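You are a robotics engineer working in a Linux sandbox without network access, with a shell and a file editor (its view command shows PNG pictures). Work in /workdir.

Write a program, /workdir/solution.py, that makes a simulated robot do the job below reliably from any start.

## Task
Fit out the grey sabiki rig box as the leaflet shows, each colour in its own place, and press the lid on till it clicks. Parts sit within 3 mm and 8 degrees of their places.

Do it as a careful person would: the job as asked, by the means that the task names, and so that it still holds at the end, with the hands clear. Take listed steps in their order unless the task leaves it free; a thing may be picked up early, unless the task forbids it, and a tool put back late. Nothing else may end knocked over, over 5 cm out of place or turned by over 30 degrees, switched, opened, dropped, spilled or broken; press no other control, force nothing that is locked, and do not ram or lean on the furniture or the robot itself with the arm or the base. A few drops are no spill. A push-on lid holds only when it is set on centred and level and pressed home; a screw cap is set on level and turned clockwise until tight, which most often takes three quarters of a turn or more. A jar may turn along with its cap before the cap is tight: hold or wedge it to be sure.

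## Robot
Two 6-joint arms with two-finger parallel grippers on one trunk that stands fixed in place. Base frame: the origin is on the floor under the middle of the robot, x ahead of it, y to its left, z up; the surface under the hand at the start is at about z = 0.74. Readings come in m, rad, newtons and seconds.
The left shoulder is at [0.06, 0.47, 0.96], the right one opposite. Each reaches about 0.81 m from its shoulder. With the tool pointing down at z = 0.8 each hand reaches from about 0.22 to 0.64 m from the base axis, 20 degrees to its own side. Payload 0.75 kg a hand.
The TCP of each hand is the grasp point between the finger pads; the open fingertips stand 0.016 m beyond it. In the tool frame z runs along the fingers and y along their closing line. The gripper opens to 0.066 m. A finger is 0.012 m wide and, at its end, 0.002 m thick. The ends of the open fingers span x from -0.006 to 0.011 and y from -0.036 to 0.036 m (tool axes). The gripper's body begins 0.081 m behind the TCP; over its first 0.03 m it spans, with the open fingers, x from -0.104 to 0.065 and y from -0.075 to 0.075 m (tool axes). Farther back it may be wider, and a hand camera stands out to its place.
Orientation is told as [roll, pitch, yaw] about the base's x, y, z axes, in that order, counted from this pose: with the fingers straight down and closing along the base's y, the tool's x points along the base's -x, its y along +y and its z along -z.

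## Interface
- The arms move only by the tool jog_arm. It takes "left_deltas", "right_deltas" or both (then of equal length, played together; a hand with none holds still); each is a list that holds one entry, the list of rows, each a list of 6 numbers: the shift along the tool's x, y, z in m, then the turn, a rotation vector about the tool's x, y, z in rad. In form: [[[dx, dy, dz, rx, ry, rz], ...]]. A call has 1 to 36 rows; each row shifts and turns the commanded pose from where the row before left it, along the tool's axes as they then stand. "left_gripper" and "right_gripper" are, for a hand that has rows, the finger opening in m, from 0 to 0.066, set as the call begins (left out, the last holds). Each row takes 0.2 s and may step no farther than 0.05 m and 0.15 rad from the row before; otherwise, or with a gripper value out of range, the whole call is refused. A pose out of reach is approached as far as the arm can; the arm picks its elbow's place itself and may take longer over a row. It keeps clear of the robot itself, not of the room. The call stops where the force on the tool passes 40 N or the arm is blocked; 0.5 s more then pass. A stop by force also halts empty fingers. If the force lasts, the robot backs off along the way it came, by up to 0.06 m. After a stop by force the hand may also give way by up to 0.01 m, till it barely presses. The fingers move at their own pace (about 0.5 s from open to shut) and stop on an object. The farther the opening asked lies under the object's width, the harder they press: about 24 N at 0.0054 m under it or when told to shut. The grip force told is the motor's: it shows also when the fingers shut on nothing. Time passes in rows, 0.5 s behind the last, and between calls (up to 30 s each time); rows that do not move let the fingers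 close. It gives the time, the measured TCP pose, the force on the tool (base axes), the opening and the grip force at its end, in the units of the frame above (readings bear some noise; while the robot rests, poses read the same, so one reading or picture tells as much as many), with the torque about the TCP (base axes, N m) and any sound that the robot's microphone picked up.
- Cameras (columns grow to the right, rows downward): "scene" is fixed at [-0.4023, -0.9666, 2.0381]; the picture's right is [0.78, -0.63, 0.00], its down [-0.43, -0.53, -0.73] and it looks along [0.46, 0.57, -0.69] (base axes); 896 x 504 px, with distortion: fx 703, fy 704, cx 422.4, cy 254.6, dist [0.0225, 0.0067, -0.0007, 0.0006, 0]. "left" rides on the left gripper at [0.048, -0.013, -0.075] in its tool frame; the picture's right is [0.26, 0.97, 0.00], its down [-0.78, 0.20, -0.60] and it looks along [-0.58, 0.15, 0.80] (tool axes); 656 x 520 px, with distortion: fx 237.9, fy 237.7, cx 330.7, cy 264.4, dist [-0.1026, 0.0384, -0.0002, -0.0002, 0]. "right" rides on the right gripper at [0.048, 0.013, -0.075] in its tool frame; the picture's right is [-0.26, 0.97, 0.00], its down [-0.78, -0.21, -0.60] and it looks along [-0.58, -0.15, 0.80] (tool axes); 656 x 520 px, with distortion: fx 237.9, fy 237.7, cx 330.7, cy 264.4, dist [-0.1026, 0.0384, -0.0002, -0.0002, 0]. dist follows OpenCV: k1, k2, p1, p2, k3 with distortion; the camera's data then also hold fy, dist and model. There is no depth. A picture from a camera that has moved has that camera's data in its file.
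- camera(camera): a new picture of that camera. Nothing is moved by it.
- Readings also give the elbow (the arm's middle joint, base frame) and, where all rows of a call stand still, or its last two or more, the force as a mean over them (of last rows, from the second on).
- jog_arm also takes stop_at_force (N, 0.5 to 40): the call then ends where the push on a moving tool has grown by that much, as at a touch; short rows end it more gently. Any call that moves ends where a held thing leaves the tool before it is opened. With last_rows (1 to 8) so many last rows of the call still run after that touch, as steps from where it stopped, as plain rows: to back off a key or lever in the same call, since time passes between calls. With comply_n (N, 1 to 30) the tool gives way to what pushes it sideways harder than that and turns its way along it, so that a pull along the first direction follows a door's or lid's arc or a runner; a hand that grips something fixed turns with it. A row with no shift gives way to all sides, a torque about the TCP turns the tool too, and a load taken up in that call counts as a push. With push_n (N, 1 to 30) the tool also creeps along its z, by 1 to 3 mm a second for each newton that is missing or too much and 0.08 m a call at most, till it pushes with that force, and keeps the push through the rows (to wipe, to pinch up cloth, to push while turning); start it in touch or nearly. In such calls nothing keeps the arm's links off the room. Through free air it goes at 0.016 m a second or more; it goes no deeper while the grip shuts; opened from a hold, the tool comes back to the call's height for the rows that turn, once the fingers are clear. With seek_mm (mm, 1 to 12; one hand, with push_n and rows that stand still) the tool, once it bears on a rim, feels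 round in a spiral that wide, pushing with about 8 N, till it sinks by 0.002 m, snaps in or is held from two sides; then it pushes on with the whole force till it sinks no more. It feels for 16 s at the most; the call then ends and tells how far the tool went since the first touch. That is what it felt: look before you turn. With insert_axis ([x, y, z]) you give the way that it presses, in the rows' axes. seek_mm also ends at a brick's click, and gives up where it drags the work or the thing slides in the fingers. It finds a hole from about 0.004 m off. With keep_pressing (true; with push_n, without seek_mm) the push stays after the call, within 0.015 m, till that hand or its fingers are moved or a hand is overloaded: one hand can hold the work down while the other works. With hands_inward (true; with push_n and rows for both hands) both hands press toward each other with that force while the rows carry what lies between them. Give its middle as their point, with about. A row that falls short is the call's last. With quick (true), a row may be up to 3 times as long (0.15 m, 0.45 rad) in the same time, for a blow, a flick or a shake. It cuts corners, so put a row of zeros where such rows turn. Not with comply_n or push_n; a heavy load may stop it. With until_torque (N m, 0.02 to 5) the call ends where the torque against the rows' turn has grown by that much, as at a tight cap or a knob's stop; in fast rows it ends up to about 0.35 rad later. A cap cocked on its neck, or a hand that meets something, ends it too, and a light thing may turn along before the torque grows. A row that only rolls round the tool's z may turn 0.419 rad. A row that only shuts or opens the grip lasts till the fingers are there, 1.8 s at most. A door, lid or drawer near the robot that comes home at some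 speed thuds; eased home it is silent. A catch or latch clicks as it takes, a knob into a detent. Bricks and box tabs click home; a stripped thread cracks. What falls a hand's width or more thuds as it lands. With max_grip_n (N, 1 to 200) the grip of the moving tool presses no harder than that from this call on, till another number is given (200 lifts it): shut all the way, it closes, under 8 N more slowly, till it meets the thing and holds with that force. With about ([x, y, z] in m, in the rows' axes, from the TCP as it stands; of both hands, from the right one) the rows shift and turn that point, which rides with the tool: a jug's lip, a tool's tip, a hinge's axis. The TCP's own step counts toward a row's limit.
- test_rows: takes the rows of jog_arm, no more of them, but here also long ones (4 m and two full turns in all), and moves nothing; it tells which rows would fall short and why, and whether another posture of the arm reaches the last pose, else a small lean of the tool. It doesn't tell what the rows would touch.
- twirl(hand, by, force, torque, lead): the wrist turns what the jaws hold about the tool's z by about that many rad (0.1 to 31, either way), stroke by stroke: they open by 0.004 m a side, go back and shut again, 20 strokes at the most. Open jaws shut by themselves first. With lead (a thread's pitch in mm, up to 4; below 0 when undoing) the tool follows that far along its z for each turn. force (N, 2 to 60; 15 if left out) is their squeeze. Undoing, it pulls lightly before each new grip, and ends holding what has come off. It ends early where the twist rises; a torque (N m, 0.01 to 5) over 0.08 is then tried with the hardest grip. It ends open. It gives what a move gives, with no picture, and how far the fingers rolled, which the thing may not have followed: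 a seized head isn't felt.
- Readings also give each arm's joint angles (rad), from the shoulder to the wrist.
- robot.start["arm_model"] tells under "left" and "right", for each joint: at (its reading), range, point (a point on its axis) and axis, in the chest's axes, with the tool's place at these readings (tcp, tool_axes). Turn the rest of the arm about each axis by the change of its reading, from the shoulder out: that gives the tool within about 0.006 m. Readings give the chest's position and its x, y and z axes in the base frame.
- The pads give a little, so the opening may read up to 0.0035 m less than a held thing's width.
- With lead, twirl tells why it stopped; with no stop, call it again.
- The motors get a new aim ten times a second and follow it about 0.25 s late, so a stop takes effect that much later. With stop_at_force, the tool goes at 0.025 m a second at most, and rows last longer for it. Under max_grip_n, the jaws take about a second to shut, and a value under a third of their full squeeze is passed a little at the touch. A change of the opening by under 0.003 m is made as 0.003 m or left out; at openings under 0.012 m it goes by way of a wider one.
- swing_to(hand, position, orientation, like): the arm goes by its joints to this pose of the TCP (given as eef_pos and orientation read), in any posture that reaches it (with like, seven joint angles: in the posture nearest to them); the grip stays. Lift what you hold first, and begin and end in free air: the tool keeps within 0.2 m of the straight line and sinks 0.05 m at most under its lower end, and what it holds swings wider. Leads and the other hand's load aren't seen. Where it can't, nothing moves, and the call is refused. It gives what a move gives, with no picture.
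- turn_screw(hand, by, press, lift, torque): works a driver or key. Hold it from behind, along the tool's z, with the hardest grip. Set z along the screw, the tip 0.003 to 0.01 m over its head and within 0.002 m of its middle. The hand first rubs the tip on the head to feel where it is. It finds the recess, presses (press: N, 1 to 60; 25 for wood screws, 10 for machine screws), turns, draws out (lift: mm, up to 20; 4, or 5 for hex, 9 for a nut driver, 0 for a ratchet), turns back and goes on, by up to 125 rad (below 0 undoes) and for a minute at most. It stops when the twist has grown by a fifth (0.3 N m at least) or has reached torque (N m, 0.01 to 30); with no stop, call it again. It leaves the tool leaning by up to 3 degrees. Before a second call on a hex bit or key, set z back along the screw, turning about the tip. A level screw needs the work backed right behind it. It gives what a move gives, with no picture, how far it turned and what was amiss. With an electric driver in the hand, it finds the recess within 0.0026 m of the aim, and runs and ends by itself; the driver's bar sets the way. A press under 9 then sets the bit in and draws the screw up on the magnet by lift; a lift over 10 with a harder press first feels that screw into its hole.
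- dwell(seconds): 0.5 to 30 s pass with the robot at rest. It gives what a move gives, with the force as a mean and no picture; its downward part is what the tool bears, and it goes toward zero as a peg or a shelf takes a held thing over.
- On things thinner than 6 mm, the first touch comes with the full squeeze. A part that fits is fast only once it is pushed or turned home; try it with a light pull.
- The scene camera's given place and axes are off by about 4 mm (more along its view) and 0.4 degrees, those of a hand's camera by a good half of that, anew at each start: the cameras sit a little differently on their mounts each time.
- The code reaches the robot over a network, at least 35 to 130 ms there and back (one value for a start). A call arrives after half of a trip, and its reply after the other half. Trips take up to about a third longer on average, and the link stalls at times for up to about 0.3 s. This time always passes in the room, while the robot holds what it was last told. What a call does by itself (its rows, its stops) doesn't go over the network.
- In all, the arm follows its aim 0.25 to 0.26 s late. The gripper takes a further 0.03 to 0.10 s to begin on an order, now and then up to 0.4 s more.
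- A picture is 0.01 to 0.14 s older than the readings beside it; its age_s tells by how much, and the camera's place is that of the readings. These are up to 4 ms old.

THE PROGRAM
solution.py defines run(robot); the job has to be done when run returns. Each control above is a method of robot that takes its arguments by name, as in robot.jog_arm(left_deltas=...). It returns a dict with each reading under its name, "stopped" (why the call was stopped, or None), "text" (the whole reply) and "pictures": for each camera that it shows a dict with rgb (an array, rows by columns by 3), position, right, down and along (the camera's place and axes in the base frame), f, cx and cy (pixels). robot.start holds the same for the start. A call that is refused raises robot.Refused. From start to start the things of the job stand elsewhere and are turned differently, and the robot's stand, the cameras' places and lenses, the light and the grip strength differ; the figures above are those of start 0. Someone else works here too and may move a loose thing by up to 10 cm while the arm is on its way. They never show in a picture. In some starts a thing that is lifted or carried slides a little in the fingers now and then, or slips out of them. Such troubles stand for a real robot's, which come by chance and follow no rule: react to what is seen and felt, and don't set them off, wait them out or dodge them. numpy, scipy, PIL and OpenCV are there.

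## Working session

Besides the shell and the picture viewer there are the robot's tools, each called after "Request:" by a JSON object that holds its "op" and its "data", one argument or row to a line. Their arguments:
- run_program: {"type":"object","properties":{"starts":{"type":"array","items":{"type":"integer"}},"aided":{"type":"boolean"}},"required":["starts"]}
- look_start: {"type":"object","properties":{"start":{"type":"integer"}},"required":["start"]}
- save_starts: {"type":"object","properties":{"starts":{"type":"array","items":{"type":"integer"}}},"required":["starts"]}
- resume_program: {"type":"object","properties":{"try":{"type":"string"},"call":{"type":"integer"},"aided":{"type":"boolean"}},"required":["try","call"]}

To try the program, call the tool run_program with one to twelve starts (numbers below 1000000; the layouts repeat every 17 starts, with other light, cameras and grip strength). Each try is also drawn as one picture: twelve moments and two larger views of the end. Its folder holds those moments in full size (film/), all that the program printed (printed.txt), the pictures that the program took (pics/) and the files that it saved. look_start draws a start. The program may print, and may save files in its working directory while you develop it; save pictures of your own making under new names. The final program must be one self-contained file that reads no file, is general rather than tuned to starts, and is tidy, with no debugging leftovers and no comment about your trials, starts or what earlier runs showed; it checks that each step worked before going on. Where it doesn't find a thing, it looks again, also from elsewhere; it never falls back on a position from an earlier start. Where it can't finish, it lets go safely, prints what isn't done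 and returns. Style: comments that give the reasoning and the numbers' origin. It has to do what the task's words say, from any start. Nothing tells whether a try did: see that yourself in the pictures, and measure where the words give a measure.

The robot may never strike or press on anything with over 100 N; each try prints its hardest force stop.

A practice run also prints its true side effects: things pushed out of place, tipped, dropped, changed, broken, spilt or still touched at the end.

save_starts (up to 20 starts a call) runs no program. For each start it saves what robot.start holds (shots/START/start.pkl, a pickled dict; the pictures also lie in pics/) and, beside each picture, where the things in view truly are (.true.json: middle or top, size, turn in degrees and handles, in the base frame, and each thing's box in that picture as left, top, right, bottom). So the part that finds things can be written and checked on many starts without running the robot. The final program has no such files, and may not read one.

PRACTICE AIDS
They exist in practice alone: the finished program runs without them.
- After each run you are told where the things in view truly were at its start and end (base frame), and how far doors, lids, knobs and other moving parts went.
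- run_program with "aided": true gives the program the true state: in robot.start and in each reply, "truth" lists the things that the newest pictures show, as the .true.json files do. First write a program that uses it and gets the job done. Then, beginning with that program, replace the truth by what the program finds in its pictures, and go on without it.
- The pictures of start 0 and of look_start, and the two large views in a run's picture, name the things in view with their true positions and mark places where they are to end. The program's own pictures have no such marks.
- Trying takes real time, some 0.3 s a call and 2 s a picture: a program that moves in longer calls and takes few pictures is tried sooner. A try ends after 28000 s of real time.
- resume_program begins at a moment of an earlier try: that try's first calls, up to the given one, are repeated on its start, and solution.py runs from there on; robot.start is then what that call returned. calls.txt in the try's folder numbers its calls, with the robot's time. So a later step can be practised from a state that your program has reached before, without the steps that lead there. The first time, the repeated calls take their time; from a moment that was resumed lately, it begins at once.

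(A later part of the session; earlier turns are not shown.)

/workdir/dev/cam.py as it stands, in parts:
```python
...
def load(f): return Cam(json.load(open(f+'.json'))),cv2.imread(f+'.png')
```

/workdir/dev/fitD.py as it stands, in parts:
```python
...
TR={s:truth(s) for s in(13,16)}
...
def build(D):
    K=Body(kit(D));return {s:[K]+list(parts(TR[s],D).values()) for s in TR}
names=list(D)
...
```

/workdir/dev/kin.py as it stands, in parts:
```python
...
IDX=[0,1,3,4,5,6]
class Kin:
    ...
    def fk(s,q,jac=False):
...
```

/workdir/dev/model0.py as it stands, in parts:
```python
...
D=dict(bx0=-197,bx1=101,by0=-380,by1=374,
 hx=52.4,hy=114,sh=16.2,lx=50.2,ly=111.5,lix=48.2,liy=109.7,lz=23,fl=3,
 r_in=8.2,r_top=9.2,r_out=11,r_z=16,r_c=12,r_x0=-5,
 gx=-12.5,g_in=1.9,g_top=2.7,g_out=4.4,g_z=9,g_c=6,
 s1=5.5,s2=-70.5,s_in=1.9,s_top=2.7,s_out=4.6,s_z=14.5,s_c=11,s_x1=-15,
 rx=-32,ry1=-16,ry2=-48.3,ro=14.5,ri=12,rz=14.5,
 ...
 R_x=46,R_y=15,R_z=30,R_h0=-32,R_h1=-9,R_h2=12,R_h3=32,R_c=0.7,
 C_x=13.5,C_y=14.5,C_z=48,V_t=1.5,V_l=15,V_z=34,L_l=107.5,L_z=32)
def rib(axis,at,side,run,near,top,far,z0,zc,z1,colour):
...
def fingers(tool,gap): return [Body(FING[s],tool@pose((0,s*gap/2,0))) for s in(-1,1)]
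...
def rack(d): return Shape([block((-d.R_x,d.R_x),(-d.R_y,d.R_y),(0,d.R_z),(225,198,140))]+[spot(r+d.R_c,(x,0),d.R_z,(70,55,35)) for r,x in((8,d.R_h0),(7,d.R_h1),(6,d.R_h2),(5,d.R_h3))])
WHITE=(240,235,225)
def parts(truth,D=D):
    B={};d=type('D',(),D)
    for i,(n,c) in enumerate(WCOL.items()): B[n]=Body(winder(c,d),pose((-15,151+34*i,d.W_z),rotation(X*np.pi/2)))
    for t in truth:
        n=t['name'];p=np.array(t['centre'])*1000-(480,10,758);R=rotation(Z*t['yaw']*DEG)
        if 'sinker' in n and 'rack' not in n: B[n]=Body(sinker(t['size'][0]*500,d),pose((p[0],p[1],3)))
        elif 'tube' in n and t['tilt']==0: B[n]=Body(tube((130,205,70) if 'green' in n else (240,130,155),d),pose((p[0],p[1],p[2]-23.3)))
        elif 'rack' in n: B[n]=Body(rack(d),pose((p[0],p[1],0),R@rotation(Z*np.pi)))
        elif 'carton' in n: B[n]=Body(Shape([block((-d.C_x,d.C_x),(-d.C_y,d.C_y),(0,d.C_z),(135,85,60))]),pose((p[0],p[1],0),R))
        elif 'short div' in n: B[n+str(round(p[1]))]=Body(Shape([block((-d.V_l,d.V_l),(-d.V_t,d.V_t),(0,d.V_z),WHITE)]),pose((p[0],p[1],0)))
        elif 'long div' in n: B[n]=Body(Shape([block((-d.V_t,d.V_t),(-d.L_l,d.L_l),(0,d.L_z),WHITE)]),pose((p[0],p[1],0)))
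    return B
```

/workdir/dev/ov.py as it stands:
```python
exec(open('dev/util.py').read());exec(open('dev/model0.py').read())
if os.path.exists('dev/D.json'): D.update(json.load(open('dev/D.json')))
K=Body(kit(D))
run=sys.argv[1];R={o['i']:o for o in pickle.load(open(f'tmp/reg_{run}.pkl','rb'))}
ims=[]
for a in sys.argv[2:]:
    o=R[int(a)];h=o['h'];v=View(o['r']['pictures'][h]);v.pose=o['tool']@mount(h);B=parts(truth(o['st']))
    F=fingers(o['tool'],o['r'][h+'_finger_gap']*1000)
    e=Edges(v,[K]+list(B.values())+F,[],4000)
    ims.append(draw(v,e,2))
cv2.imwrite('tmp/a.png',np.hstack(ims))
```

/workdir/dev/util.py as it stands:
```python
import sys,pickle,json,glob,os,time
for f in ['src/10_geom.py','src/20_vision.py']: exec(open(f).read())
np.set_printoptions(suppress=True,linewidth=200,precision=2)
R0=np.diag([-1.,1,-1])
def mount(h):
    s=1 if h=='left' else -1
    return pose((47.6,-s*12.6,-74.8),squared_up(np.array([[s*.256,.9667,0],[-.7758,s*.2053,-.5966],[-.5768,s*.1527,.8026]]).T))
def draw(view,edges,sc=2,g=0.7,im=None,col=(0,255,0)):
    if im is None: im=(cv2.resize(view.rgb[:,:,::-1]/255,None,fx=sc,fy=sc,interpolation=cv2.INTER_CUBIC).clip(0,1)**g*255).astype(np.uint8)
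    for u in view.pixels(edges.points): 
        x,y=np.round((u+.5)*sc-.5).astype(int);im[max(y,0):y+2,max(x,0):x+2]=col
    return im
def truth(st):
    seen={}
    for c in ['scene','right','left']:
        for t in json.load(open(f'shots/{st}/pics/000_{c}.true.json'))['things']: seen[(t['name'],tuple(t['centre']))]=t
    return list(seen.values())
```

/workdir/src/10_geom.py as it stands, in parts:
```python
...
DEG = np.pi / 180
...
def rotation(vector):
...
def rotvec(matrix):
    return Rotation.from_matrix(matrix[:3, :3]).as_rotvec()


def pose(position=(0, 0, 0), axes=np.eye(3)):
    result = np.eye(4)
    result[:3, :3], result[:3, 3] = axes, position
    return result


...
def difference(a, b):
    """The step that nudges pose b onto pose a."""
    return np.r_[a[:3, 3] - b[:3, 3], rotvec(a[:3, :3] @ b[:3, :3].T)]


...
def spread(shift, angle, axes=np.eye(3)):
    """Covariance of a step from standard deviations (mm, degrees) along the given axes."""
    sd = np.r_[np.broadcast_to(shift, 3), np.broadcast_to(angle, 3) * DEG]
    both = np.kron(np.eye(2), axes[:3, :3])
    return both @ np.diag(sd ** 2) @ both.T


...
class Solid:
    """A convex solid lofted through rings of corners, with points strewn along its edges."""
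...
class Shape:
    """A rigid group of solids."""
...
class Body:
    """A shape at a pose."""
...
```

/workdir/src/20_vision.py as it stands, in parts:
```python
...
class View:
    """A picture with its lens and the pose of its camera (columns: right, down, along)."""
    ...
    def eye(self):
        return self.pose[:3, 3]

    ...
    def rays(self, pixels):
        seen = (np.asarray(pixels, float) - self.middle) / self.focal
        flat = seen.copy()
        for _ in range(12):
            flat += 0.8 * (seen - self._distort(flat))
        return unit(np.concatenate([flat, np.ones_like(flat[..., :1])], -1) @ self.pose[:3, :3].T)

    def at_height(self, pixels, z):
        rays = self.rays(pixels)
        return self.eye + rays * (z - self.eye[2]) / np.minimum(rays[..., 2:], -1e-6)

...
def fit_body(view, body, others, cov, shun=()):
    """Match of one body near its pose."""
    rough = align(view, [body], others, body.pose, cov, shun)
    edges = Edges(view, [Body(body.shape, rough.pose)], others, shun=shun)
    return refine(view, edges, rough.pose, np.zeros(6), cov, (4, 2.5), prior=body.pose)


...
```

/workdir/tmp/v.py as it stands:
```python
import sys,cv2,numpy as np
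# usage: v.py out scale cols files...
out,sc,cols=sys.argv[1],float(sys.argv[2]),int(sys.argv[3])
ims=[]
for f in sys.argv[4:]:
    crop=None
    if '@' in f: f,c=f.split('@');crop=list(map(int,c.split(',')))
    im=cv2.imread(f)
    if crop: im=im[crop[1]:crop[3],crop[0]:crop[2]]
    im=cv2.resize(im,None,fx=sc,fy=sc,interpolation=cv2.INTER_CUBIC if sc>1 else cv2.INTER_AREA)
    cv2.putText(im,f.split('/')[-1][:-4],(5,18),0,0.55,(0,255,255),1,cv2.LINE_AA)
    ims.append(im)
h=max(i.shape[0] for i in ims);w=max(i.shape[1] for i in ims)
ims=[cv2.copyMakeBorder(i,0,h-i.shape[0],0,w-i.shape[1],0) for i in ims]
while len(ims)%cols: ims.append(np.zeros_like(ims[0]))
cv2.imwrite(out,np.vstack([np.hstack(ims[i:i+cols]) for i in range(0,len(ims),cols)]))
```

View /workdir/tmp/a.png

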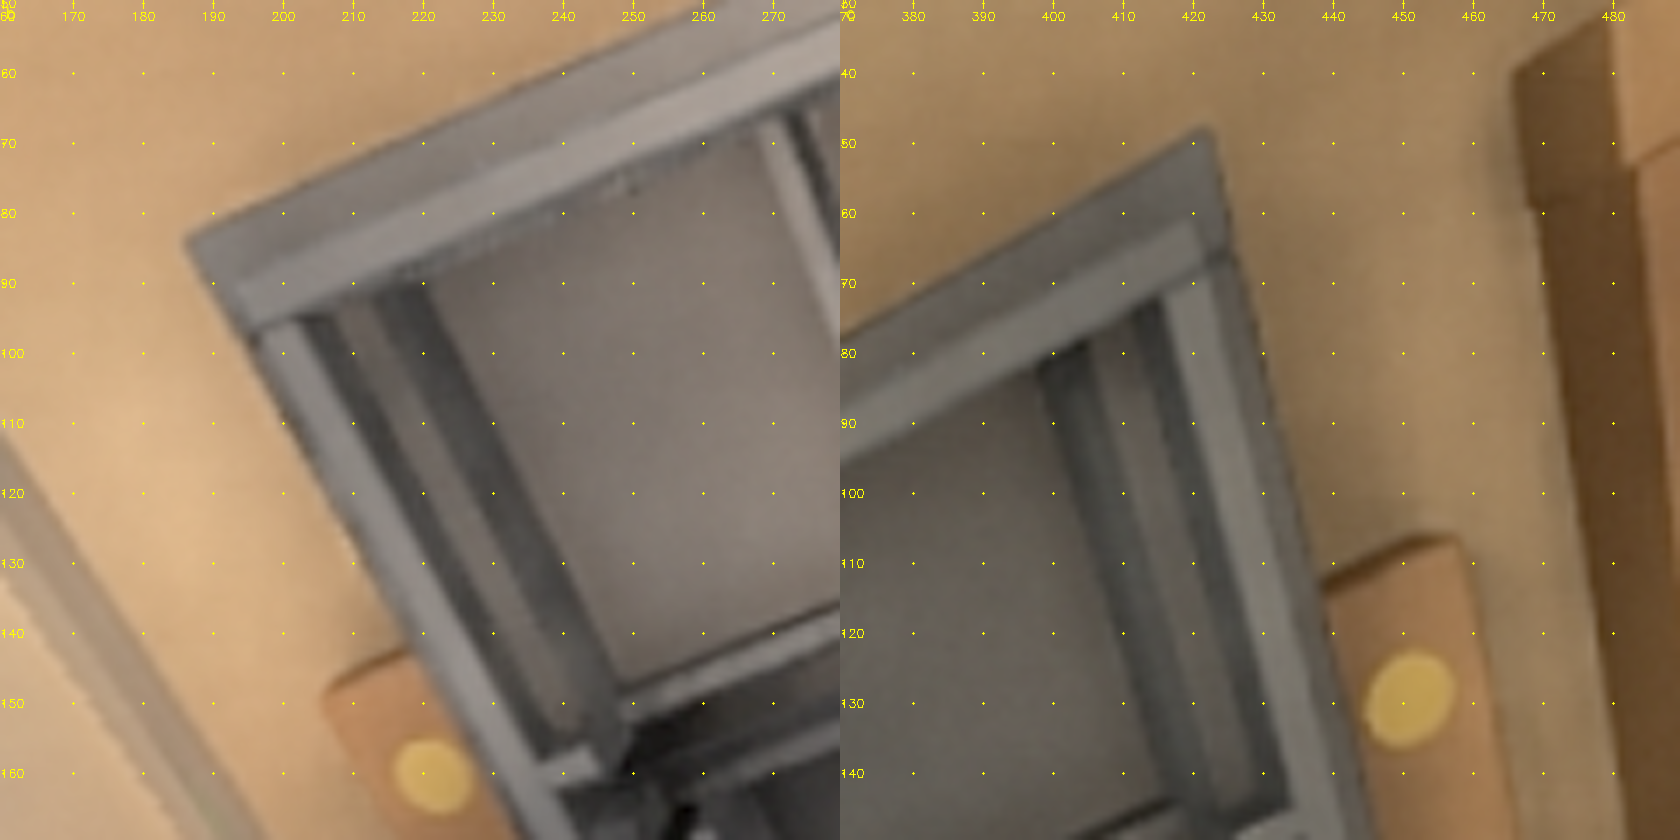

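View /workdir/tmp/b.png

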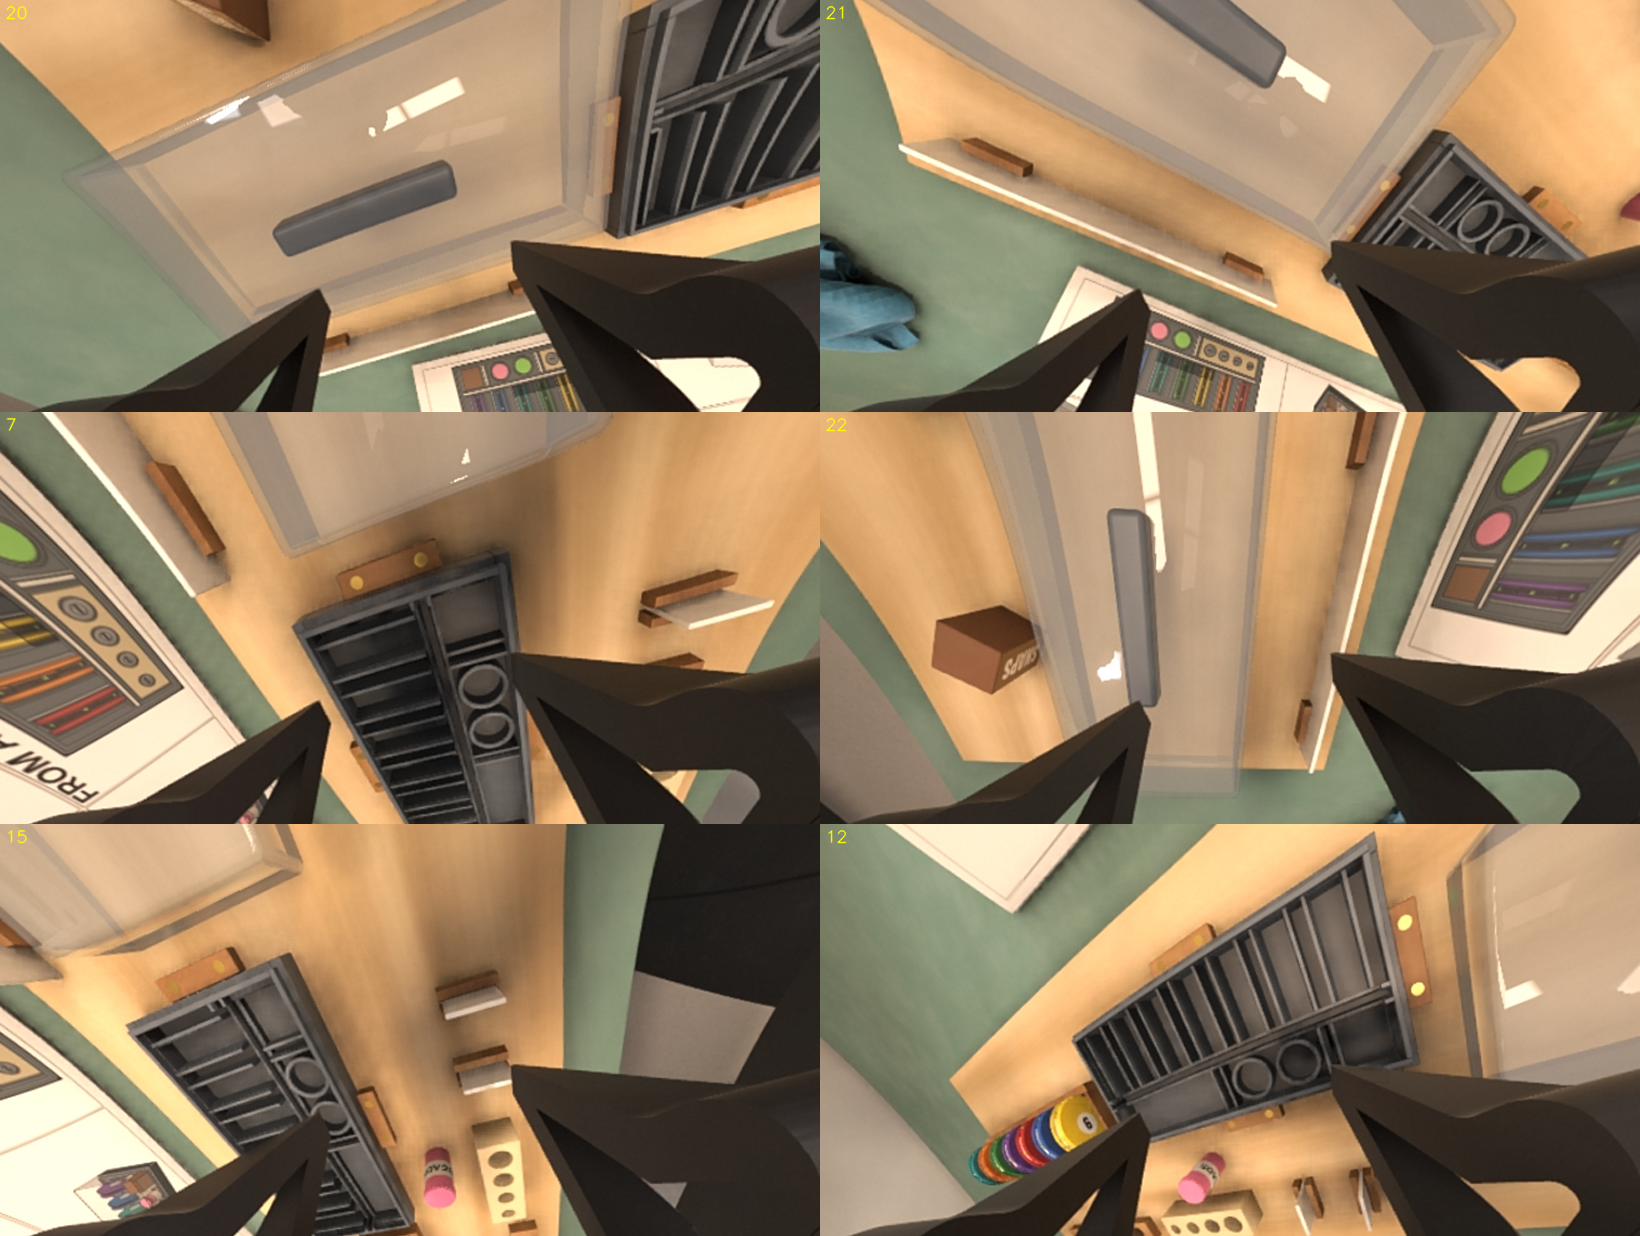

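```bash
cd /workdir && cat > tmp/a.py <<'EOF'
exec(open('dev/util.py').read());exec(open('dev/model0.py').read())
R={o['i']:o for o in pickle.load(open('tmp/reg_005_start13.pkl','rb'))}
def V(i):
    o=R[i];v=View(o['r']['pictures'][o['h']]);v.pose=o['tool']@mount(o['h']);return v
def tri(obs):
    A=np.zeros((3,3));b=np.zeros(3)
    for i,p in obs:
        v=V(i);r=v.rays(np.array(p,float));M=np.eye(3)-np.outer(r,r);A+=M;b+=M@v.eye
    return np.linalg.solve(A,b)
# handle ends, 20 and 22 (b.png scale 1.25)
print(tri([(20,(280/1.25,235/1.25)),(22,((1142-820)/1.25,(700-412)/1.25))]))
print(tri([(20,(448/1.25,170/1.25)),(22,((1127-820)/1.25,(512-412)/1.25))]))
for z in (0,40): print(V(7).at_height(np.array([[293,555-412],[600,432-412.]])/1.25,z),V(22).at_height(np.array([[1240-820,795-412],[1128-820,792-412.]])/1.25,z))
EOF
python3 tmp/a.py
```

```text
[ -26.89 -294.95   53.56]
[ -26.73 -215.29   49.52]
[[  42.36 -141.36    0.  ]
 [ -96.58 -140.75    0.  ]] [[  35.58 -410.31    0.  ]
 [ -62.41 -409.59    0.  ]]
[[  26.98 -141.41   40.  ]
 [ -78.07 -140.95   40.  ]] [[  30.09 -372.16   40.  ]
 [ -47.5  -371.59   40.  ]]
```

```bash
cd /workdir && python3 - <<'EOF'
s=open('dev/model0.py').read()
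s=s.replace("L_l=107.5,L_z=32)","L_l=107.5,L_z=32,\n Q_x=53.4,Q_y=114.5,Q_z=41,Q_c=1.5,H_x=6,H_y=40,H_z=54,H_c=1.5,Lx13=-26.5,Ly13=-256,La13=0,Lx16=-20,Ly16=-260,La16=0)")
s=s.replace("WHITE=(240","""def slab(x,y,levels,colour):
    return Solid([[(sx*(x-i),sy*(y-i),z) for sx,sy in((-1,-1),(1,-1),(1,1),(-1,1))] for i,z in levels],colour)
def lid(d): return Shape([slab(d.Q_x,d.Q_y,[(0,0),(0,d.Q_z)],(190,165,140)),slab(d.H_x,d.H_y,[(0,d.Q_z),(0,d.H_z-d.H_c),(d.H_c,d.H_z)],(95,90,88))])
WHITE=(240""")
s=s.replace("def parts(truth,D=D):\n    B={};d=type('D',(),D)","def parts(truth,D=D,st=None):\n    B={};d=type('D',(),D)\n    if st: B['lid']=Body(lid(d),pose((D[f'Lx{st}'],D[f'Ly{st}'],0),rotation(Z*D[f'La{st}']*0.01)))")
open('dev/model0.py','w').write(s)
s=open('dev/fitD.py').read().replace("parts(TR[s],D)","parts(TR[s],D,s)");open('dev/fitD.py','w').write(s)
s=open('dev/ov.py').read().replace("parts(truth(o['st']))","parts(truth(o['st']),D,o['st'])");open('dev/ov.py','w').write(s)
EOF
cat > tmp/a.py <<'EOF'
exec(open('dev/util.py').read());exec(open('dev/model0.py').read())
D.update(json.load(open('dev/D.json')));d=type('D',(),D)
for st in(13,16):
  R={o['i']:o for o in pickle.load(open(f'tmp/reg_005_start{st}.pkl','rb'))}
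  for i in (0,18,19,20,21,22):
    o=R[i];v=View(o['r']['pictures'][o['h']]);v.pose=o['tool']@mount(o['h'])
    m=fit_body(v,Body(lid(d),pose((-25,-258,0))),[],spread((8,8,.1),(.1,.1,2)),fingers(o['tool'],66))
    print(st,i,m.score.round(2),m.count,m.pose[:3,3],rotvec(m.pose)/DEG)
EOF
export OMP_NUM_THREADS=1 OPENBLAS_NUM_THREADS=1; python3 tmp/a.py
```

```text
13 0 0.26 496 [ -23.28 -265.11   -0.08] [-0.06  0.01 -1.82]
13 18 0.22 370 [ -17.24 -258.9     0.1 ] [ 0.   -0.09  1.83]
13 19 0.24 509 [ -16.64 -253.71   -0.04] [ 0.08  0.02 -0.08]
13 20 0.3 626 [ -24.5  -254.57   -0.09] [ 0.02 -0.03 -0.18]
13 21 0.15 551 [   2.57 -249.99    0.  ] [-0.01  0.02  0.81]
13 22 0.3 544 [ -28.22 -254.47   -0.17] [ 0.03 -0.01 -0.1 ]
16 0 0.25 610 [ -24.04 -258.24    0.02] [-0.12 -0.08  0.15]
16 18 0.19 433 [ -16.61 -259.82   -0.02] [-0.06 -0.04  2.4 ]
16 19 0.24 515 [ -17.18 -254.11    0.03] [-0.11 -0.05 -0.29]
16 20 0.29 615 [ -24.73 -254.89   -0.21] [-0.   -0.05 -0.2 ]
16 21 0.23 445 [ -25.56 -253.49    0.11] [ 0.18 -0.1   0.27]
16 22 0.27 541 [ -28.49 -259.69   -0.09] [ 0.07 -0.13 -0.13]
```

```bash
cd /workdir && python3 - <<'EOF'
s=open('dev/model0.py').read()
s=s.replace("Lx13=-26.5,Ly13=-256,La13=0,Lx16=-20,Ly16=-260","Lx13=-25,Ly13=-255,La13=0,Lx16=-25,Ly16=-255")
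open('dev/model0.py','w').write(s)
EOF
export OMP_NUM_THREADS=1 OPENBLAS_NUM_THREADS=1; time python3 dev/fitD.py 10 8 6 4 3 | tr ' ' '\n' | grep -E '^(Q_|H_|L[xya]|W_|R_|0\.)' | tr '\n' ' ';  python3 dev/ov.py 005_start13 20; cp tmp/a.png tmp/b.png;  python3 dev/ov.py 005_start13 22; python3 tmp/v.py tmp/a.png 1.2 1 tmp/a.png@0,0,1312,640 tmp/b.png@0,0,1312,600
```

```text
0.677 H_z 0.647 0.97 0.682 0.59 0.688 0.48 0.711 0.5 W_r=26.51(0.01) W_t=7.54(0.01) W_f=2.21(0.01) W_core=25.86(0.02) W_ch=-0.05(0.01) W_cr=0.05(0.01) W_lab=10.21(0.02) W_z=25.71(0.03) R_x=45.83(0.02) R_y=14.84(0.02) R_z=29.67(0.03) R_h0=-31.53(0.04) R_h1=-9.40(0.06) R_h2=12.58(0.06) R_h3=34.41(0.06) R_c=0.87(0.02) Q_x=53.39(0.02) Q_y=114.11(0.05) Q_z=45.77(0.04) Q_c=1.50(0.63) H_x=6.30(0.02) H_y=39.35(0.04) H_z=61.64(0.05) H_c=-0.10(0.03) Lx13=-24.95(0.03) Ly13=-254.81(0.05) La13=-0.00(0.03) Lx16=-25.00(0.03) Ly16=-254.79(0.05) La16=-0.03(0.03) 
real	2m29.794s
user	2m24.464s
sys	0m5.216s
```

View /workdir/tmp/a.png

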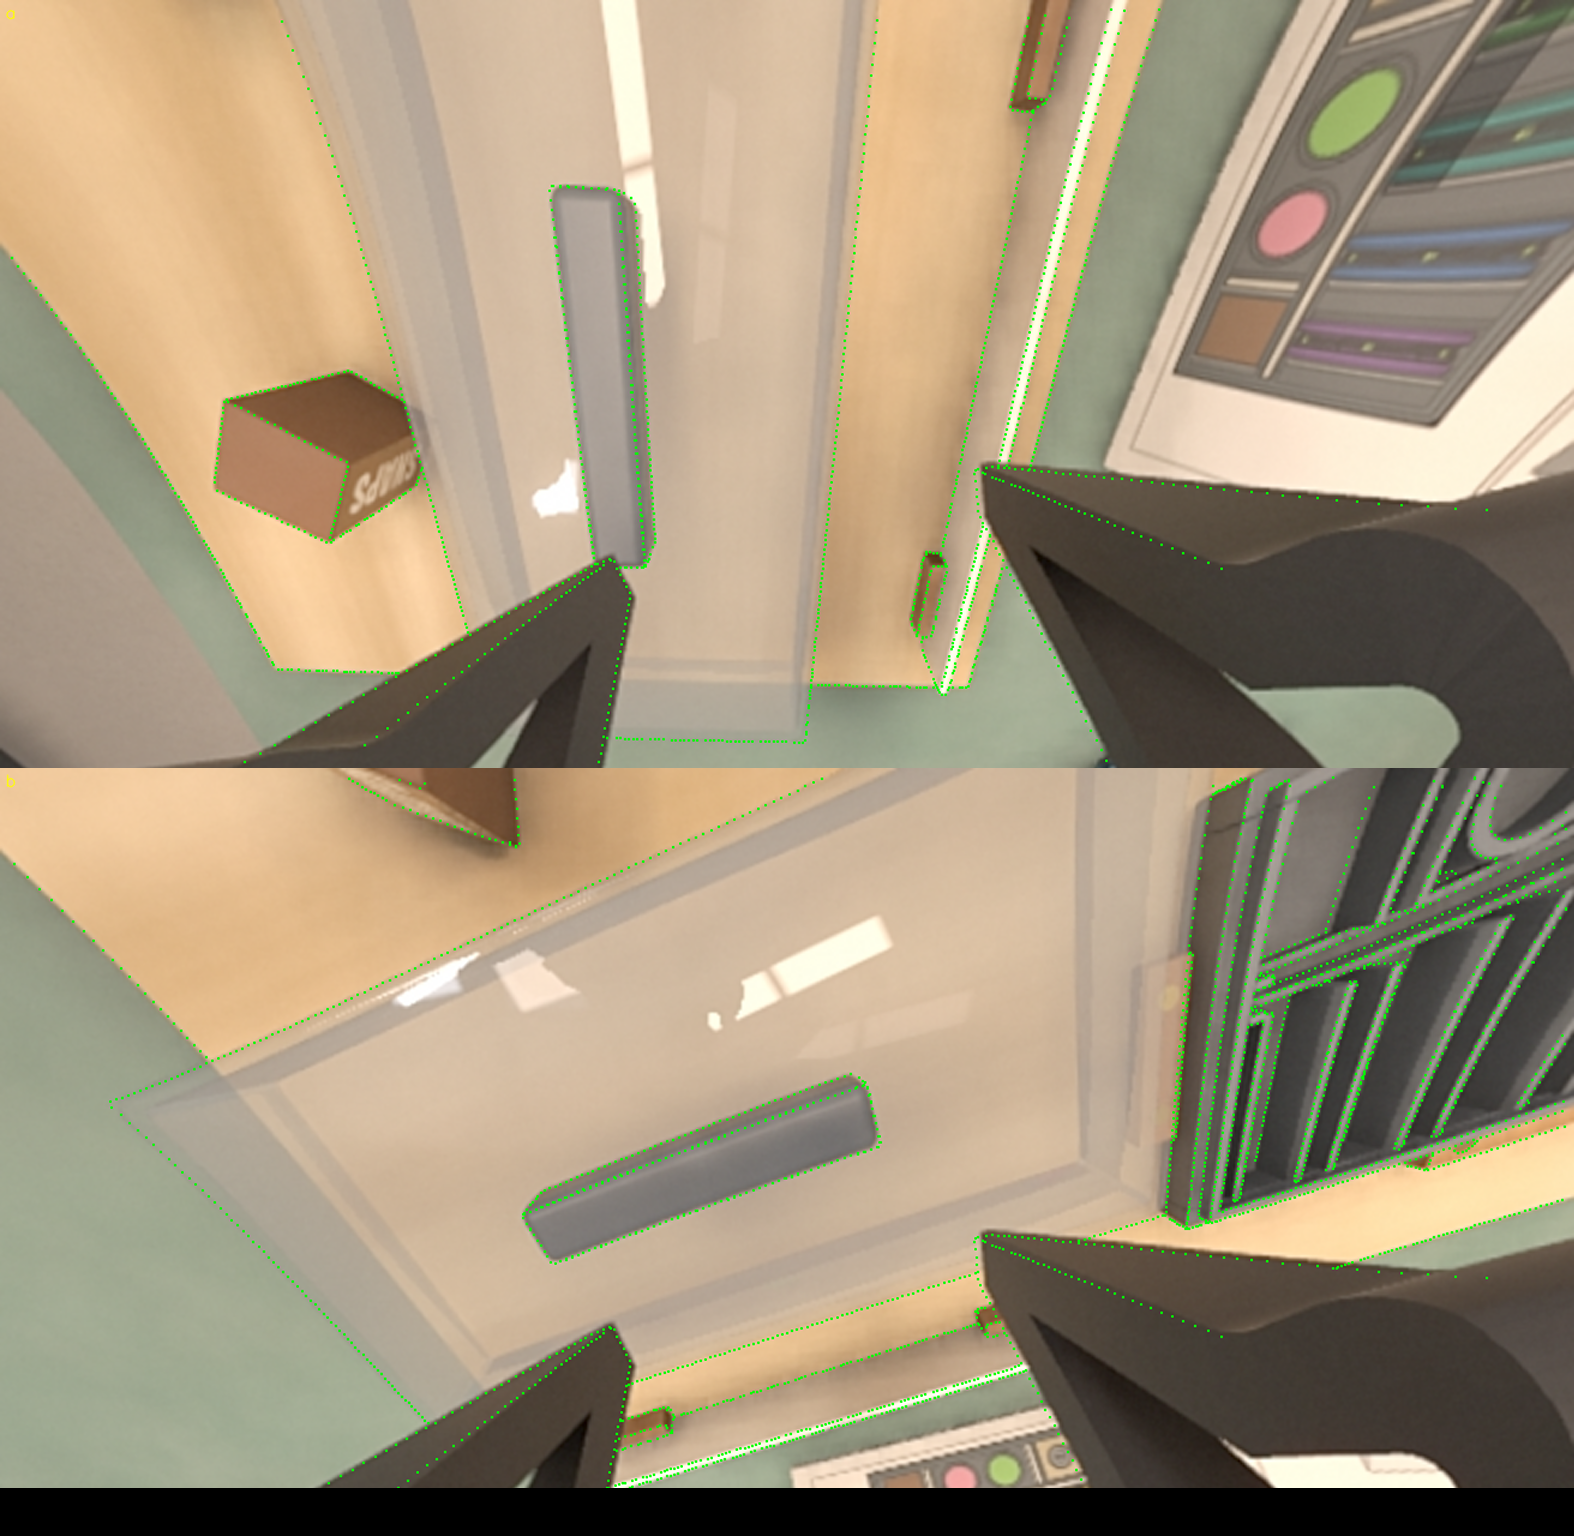

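```bash
cd /workdir && cat > tmp/a.py <<'EOF'
exec(open('dev/util.py').read());exec(open('dev/kin.py').read())
for st in(13,16):
  O=pickle.load(open(f'tmp/reg_005_start{st}.pkl','rb'));L=pickle.load(open(f'runs/005_start{st}/log.pkl','rb'))
  S=pickle.load(open(f'shots/{st}/start.pkl','rb'))
  for h in('right','left'):
    k=Kin(S,h);rows=[]
    for o in O:
        if o['h']!=h or o['score']<0.28 or o['r']['tag']=='fing': continue
        q=np.array(o['r'][h+'_joint angles'])[IDX];qp=np.array((L[o['i']-1] if o['i'] else S)[h+'_joint angles'])[IDX]
        p,R,J,A,P=k.fk(q,True);J[:3]*=1000
        e=difference(o['tool'],o['told'])
        # gravity torque shapes: masses at elbow, wrist, hand
        g=np.zeros(6)
        for m,pt,n in((0.8,(P[1]+P[2])/2,2),(0.7,(P[2]+P[4])/2,3),(0.9,P[4]+0.09*R[:,2]+0.01*R[:,0],6)):
            for j in range(n): g[j]+=A[j]@np.cross(pt-P[j],[0,0,-9.81*m])
        rows.append((o['i'],q,np.sign(q-qp),J,e,g,o['tool']))
    print(st,h)
    for i,q,s,J,e,g,T in rows:
        d=np.linalg.solve(J,e)
        print('%2d'%i,' '.join('%5.0f'%(x*1000) for x in d),'|',''.join('+' if x>0 else '-' for x in s),'|',' '.join('%5.2f'%x for x in q),'|',' '.join('%5.2f'%x for x in g[1:]))
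EOF
python3 tmp/a.py
```

```text
13 right
 0    11   -81   149    19  -149    56 | -+++-- |  0.76  0.88  0.83  0.00  1.44  0.76 |  8.86  3.57 -0.06 -0.07  0.00
 1     8  -104   199    20  -174    53 | -+-+-- |  0.74  0.99  0.69  0.00  1.41  0.74 |  9.20  3.64 -0.06 -0.02 -0.00
 2     8  -114   219    19  -183    53 | -+-+-- |  0.72  1.01  0.65  0.01  1.28  0.72 |  9.36  3.75 -0.06  0.09 -0.01
 3    11  -111   213    15  -182    56 | +++--+ |  0.81  1.02  0.65  0.01  1.22  0.81 |  9.42  3.80 -0.07  0.14 -0.02
 4    10   -99   189    21  -169    54 | +-+++- |  0.82  1.01  0.66  0.01  1.39  0.03 |  9.25  3.63 -0.01 -0.03 -0.00
 5    10   -92   173    20  -157    55 | ++---- |  0.86  1.02  0.64  0.00  1.32 -0.70 |  9.35  3.72  0.05  0.06  0.01
 6     8  -104   198    20  -172    53 | -+---- |  0.78  1.03  0.62  0.00  1.31 -0.78 |  9.39  3.75  0.06  0.08  0.01
 7     8   -69   125    23  -133    53 | --+-+- |  0.73  0.92  0.81  0.00  1.43 -0.83 |  8.94  3.56  0.06 -0.07 -0.00
 8    10   -96   182    22  -161    55 | ++-+++ |  0.78  0.98  0.67  0.01  1.43  1.58 |  9.26  3.71 -0.09  0.04 -0.00
 9    10   -66   121    24  -131    54 | --+--+ |  0.73  0.89  0.92  0.01  1.34  2.29 |  8.93  3.61 -0.07  0.04  0.00
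10    11   -67   122    25  -131    55 | +---++ |  0.81  0.89  0.86  0.01  1.41  2.38 |  8.98  3.67 -0.06  0.05  0.00
12    12   -43    71    18  -104    56 | -+-+-- |  0.81  0.66  1.20  0.01  0.98 -2.19 |  8.34  3.80  0.07  0.28  0.02
13    12   -51    90    18  -115    57 | ++--++ |  0.86  0.79  0.99  0.00  1.06 -2.15 |  8.89  3.88  0.07  0.28  0.02
14    15   -39    62    16  -100    61 | +-++-+ |  0.86  0.61  1.37  0.01  0.88 -2.14 |  7.97  3.65  0.06  0.27  0.02
15    14   -40    66    22  -103    57 | ++--++ |  0.91  0.66  1.21 -0.00  1.27 -0.67 |  7.98  3.45  0.05 -0.07  0.00
16    15   -34    57    23  -100    59 | +-++-+ |  0.98  0.66  1.33  0.00  1.13 -0.59 |  7.82  3.29  0.04 -0.06  0.00
17    14   -43    75    24  -109    57 | -+-+++ |  0.97  0.76  1.16  0.00  1.22  0.97 |  8.30  3.41 -0.07 -0.05 -0.00
18    14   -40    62    22  -100    59 | --++-- |  0.79  0.45  1.67  0.01  1.02  0.79 |  6.68  3.05 -0.06 -0.07  0.00
19    14   -42    59    22   -96    58 | --++-- |  0.64  0.27  1.97  0.01  0.91  0.63 |  5.52  2.81 -0.05 -0.08 -0.00
20     5   -53    86    21  -113    51 | -+-++- |  0.50  0.52  1.46  0.01  1.16  0.50 |  7.24  3.30 -0.05 -0.07 -0.00
21     3   -61   105    23  -121    47 | ++-++- |  0.53  0.70  1.10  0.01  1.34 -0.27 |  8.20  3.50  0.01 -0.08 -0.00
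22     3   -53    86    24  -109    46 | --++-+ |  0.43  0.55  1.41  0.02  1.20  1.61 |  7.47  3.40 -0.09 -0.01  0.00
23     3   -94   176    22  -163    46 | ++--+- |  0.49  0.89  0.83  0.02  1.43  0.50 |  8.86  3.56 -0.05 -0.08 -0.00
24     0   -64   110    21  -124    45 | --+--- |  0.33  0.74  1.15  0.02  1.28  0.33 |  8.21  3.39 -0.04 -0.10 -0.00
13 left
33   -35    -5     5    70   -10   -62 | +++--+ |  0.61  0.24  1.98 -0.01  0.90  0.62 |  5.39  2.87 -0.04 -0.06 -0.00
34   -33    -7     8    70   -10   -59 | -+---- |  0.61  0.37  1.86 -0.01  0.90  0.62 |  6.05  2.83 -0.04 -0.07  0.00
35   -34    -3     2    71    -7   -60 | --++-- |  0.48  0.32  1.98 -0.00  0.85  0.48 |  5.60  2.66 -0.03 -0.09  0.00
36   -26    -5     5    74   -10   -55 | +-+-+- |  0.74  0.27  1.99 -0.01  0.90 -0.81 |  5.45  2.76  0.05 -0.08 -0.00
38   -36   -12    15    69    -6   -64 | --++-+ |  0.56  0.13  2.17  0.00  0.84  2.13 |  4.70  2.76 -0.05  0.04  0.00
39   -34    -8    11    71    -5   -63 | -+-++- |  0.39  0.43  1.65  0.01  1.06  1.96 |  6.77  3.25 -0.07  0.04 -0.00
40   -32    -1    -3    72    -5   -61 | -+--+- |  0.33  0.49  1.54  0.00  1.10  0.33 |  7.03  3.21 -0.03 -0.08 -0.00
41   -31    -3     3    72    -8   -61 | ++--++ |  0.53  0.72  1.13  0.00  1.29  0.53 |  8.24  3.46 -0.04 -0.07 -0.00
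42   -27    -3     0    78    -5   -57 | +-+--- |  0.58  0.61  1.38  0.00  1.18 -0.99 |  7.63  3.30  0.07 -0.06 -0.00
43   -27    -4     4    77    -8   -57 | ++--++ |  0.70  0.79  1.01 -0.00  1.34 -0.88 |  8.53  3.52  0.07 -0.06 -0.00
44   -26   -11    17    77   -17   -56 | ++--++ |  0.81  1.02  0.61 -0.01  1.40 -0.76 |  9.32  3.70  0.07  0.03  0.01
45   -28    -7    12    71   -19   -57 | --++++ |  0.79  1.01  0.70 -0.01  1.45  0.08 |  9.14  3.53 -0.00 -0.11  0.00
46   -30    -7     9    71   -10   -59 | -+-+-+ |  0.68  1.02  0.64 -0.00  1.39  0.67 |  9.30  3.67 -0.05  0.01 -0.01
47   -31    -7    10    71   -11   -61 | +-+-++ |  0.70  0.98  0.76 -0.00  1.42  0.70 |  9.09  3.54 -0.05 -0.08  0.00
48   -32   -16    28    72   -15   -61 | +-+--+ |  0.73  0.86  0.96 -0.00  1.35  1.93 |  8.80  3.58 -0.08  0.01  0.00
49   -31    -9    14    68   -12   -58 | +-+--- |  0.90  0.66  1.35 -0.01  1.15  0.91 |  7.79  3.24 -0.06 -0.07  0.00
50   -31   -15    24    69   -13   -58 | --+--+ |  0.89  0.58  1.47 -0.01  1.12  2.09 |  7.49  3.30 -0.06  0.03  0.00
52   -25   -13    19    80    -9   -59 | -+-++- |  0.77  0.59  1.33 -0.01  0.91 -2.22 |  7.99  3.73  0.07  0.29  0.02
53   -25   -14    23    79   -11   -58 | ++--++ |  0.83  0.73  1.10 -0.01  1.02 -2.17 |  8.63  3.85  0.08  0.28  0.02
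54   -28   -11    13    84    -5   -65 | --++-- |  0.52  0.26  1.91  0.00  0.68 -2.48 |  5.98  3.33  0.04  0.29  0.02
16 right
 0    19     1   -11   -51    20    23 | -+---- |  0.76  0.88  0.83  0.00  1.44  0.76 |  8.86  3.57 -0.06 -0.07  0.00
 1    18    -4    -1   -52    14    21 | -+-+-- |  0.73  0.99  0.69  0.01  1.41  0.74 |  9.20  3.64 -0.06 -0.02 -0.00
 2    18    -1    -5   -50    17    20 | -+---- |  0.72  1.01  0.67  0.01  1.27  0.72 |  9.36  3.75 -0.06  0.09 -0.01
 3    18    -6     5   -52    10    21 | ++---+ |  0.81  1.03  0.63  0.00  1.23  0.81 |  9.45  3.80 -0.07  0.14 -0.02
 4    15    -9    10   -50    11    17 | +-+++- |  0.82  1.02  0.66  0.01  1.40  0.03 |  9.26  3.63 -0.01 -0.03 -0.00
 5    10    -2    -3   -49    21    12 | +----- |  0.86  1.02  0.64  0.00  1.33 -0.70 |  9.35  3.73  0.06  0.06  0.01
 6    11    -3    -0   -50    18    13 | -+-+-- |  0.78  1.04  0.60  0.00  1.32 -0.78 |  9.42  3.75  0.06  0.08  0.01
 7    10     3   -15   -49    28    12 | --+++- |  0.73  0.91  0.83  0.01  1.42 -0.84 |  8.92  3.56  0.06 -0.07 -0.00
 8    18    24   -55   -50    43    21 | ++--++ |  0.78  0.98  0.67  0.01  1.43  1.58 |  9.26  3.71 -0.09  0.05 -0.01
 9    17    23   -53   -50    43    19 | --+--+ |  0.72  0.89  0.93  0.00  1.34  2.29 |  8.93  3.61 -0.07  0.04  0.00
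10    16    27   -58   -49    45    18 | +---++ |  0.81  0.89  0.86  0.00  1.41  2.38 |  8.98  3.67 -0.06  0.05  0.00
12     8    10   -27   -49    32    11 | -+---- |  0.81  0.67  1.20  0.00  0.98 -2.18 |  8.36  3.81  0.07  0.28  0.02
13     9    13   -33   -50    35    11 | ++--++ |  0.85  0.80  0.99  0.00  1.06 -2.15 |  8.90  3.87  0.07  0.28  0.02
14     8     6   -20   -51    28    13 | +-+--+ |  0.86  0.61  1.37  0.00  0.88 -2.14 |  7.98  3.64  0.07  0.27  0.02
15    12    -1    -7   -51    23    16 | ++-+++ |  0.91  0.66  1.21  0.00  1.27 -0.67 |  7.98  3.45  0.05 -0.06  0.00
16    10    -3    -2   -51    21    15 | +++--+ |  0.98  0.66  1.34  0.00  1.13 -0.59 |  7.82  3.29  0.04 -0.06  0.00
17    16     3   -12   -50    23    21 | -+--++ |  0.97  0.76  1.17  0.00  1.21  0.96 |  8.29  3.40 -0.07 -0.05 -0.00
18    19    -3    -6   -51    21    25 | --++-- |  0.78  0.46  1.67  0.01  1.03  0.78 |  6.69  3.05 -0.06 -0.07  0.00
19    20    -5    -6   -51    21    26 | --++-- |  0.63  0.28  1.97  0.01  0.91  0.62 |  5.53  2.81 -0.05 -0.08 -0.00
20    20    -5    -4   -50    18    25 | -+-++- |  0.50  0.52  1.46  0.01  1.15  0.49 |  7.23  3.30 -0.05 -0.07 -0.00
21    13     0   -12   -47    25    16 | ++--+- |  0.53  0.70  1.10  0.01  1.34 -0.27 |  8.20  3.49  0.01 -0.08 -0.00
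22    21     8   -27   -48    29    25 | --++-+ |  0.43  0.55  1.41  0.01  1.20  1.61 |  7.48  3.39 -0.09 -0.01  0.00
23    18     0   -11   -48    22    20 | ++--+- |  0.49  0.89  0.81  0.01  1.44  0.49 |  8.88  3.57 -0.05 -0.08 -0.00
24    13     3   -16   -39    27    10 | --++-- |  0.33  0.74  1.15  0.01  1.28  0.32 |  8.23  3.39 -0.04 -0.11 -0.00
16 left
33     6   -11    22   -16   -30    -7 | -++--- |  0.61  0.24  1.99 -0.00  0.92  0.61 |  5.37  2.86 -0.04 -0.07 -0.00
34     7   -10    23   -17   -31    -6 | -+---- |  0.61  0.38  1.86 -0.00  0.91  0.61 |  6.06  2.82 -0.04 -0.08  0.00
35     6    -9    21   -19   -30    -4 | --++-- |  0.48  0.32  1.98  0.00  0.85  0.48 |  5.61  2.64 -0.03 -0.09  0.00
36     5    -2    10   -19   -30    -5 | +-+-+- |  0.74  0.27  1.99  0.00  0.90 -0.82 |  5.45  2.77  0.05 -0.07 -0.00
38    16    -9    20   -13   -31    -0 | --++-+ |  0.56  0.13  2.17  0.01  0.84  2.12 |  4.71  2.76 -0.06  0.04  0.00
39    13   -11    23   -16   -30     0 | -+-++- |  0.39  0.43  1.65  0.01  1.06  1.97 |  6.77  3.25 -0.08  0.04 -0.00
40     6   -12    25   -21   -31    -4 | -+--+- |  0.33  0.50  1.54  0.01  1.10  0.33 |  7.03  3.20 -0.03 -0.08 -0.00
41     6   -13    30   -16   -33    -7 | ++--++ |  0.53  0.73  1.12  0.01  1.29  0.52 |  8.26  3.46 -0.05 -0.08 -0.00
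42     4    -0     5   -17   -24    -7 | +-+--- |  0.58  0.61  1.38  0.00  1.18 -0.98 |  7.63  3.29  0.07 -0.07 -0.00
43     4    -1     5   -17   -23    -8 | ++--++ |  0.70  0.79  1.01 -0.00  1.34 -0.88 |  8.52  3.53  0.07 -0.06  0.00
44     5    -6    15   -16   -31    -6 | ++-+++ |  0.81  1.01  0.63  0.00  1.39 -0.77 |  9.30  3.70  0.06  0.03  0.01
45     6   -19    40   -17   -41    -5 | -++-++ |  0.79  1.02  0.69 -0.00  1.46  0.08 |  9.16  3.54 -0.01 -0.11  0.00
46     7   -30    62   -17   -50    -5 | -+-+-+ |  0.68  1.02  0.64  0.01  1.39  0.67 |  9.30  3.67 -0.06  0.01 -0.01
47     7   -25    54   -17   -47    -5 | +-+-++ |  0.70  0.99  0.75  0.00  1.42  0.69 |  9.10  3.54 -0.06 -0.09  0.00
48    11   -15    33   -12   -37    -3 | +-+--+ |  0.73  0.86  0.96  0.00  1.35  1.93 |  8.79  3.57 -0.08  0.01  0.00
49     8   -13    27   -14   -32    -5 | +-+--- |  0.90  0.66  1.36 -0.00  1.15  0.91 |  7.79  3.24 -0.06 -0.07  0.00
50    13   -10    21   -10   -31    -2 | --+--+ |  0.89  0.58  1.47 -0.00  1.11  2.09 |  7.49  3.29 -0.07  0.03  0.00
52     9     3    -5   -14   -19    -4 | -+--+- |  0.77  0.59  1.33 -0.00  0.92 -2.23 |  8.00  3.74  0.07  0.28  0.02
53     9     5   -10   -14   -17    -3 | ++--++ |  0.84  0.73  1.09 -0.01  1.02 -2.17 |  8.64  3.85  0.07  0.28  0.02
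54    12    -1     4   -16   -25    -2 | --++-- |  0.52  0.27  1.91  0.01  0.69 -2.48 |  5.99  3.33  0.04  0.29  0.02
```

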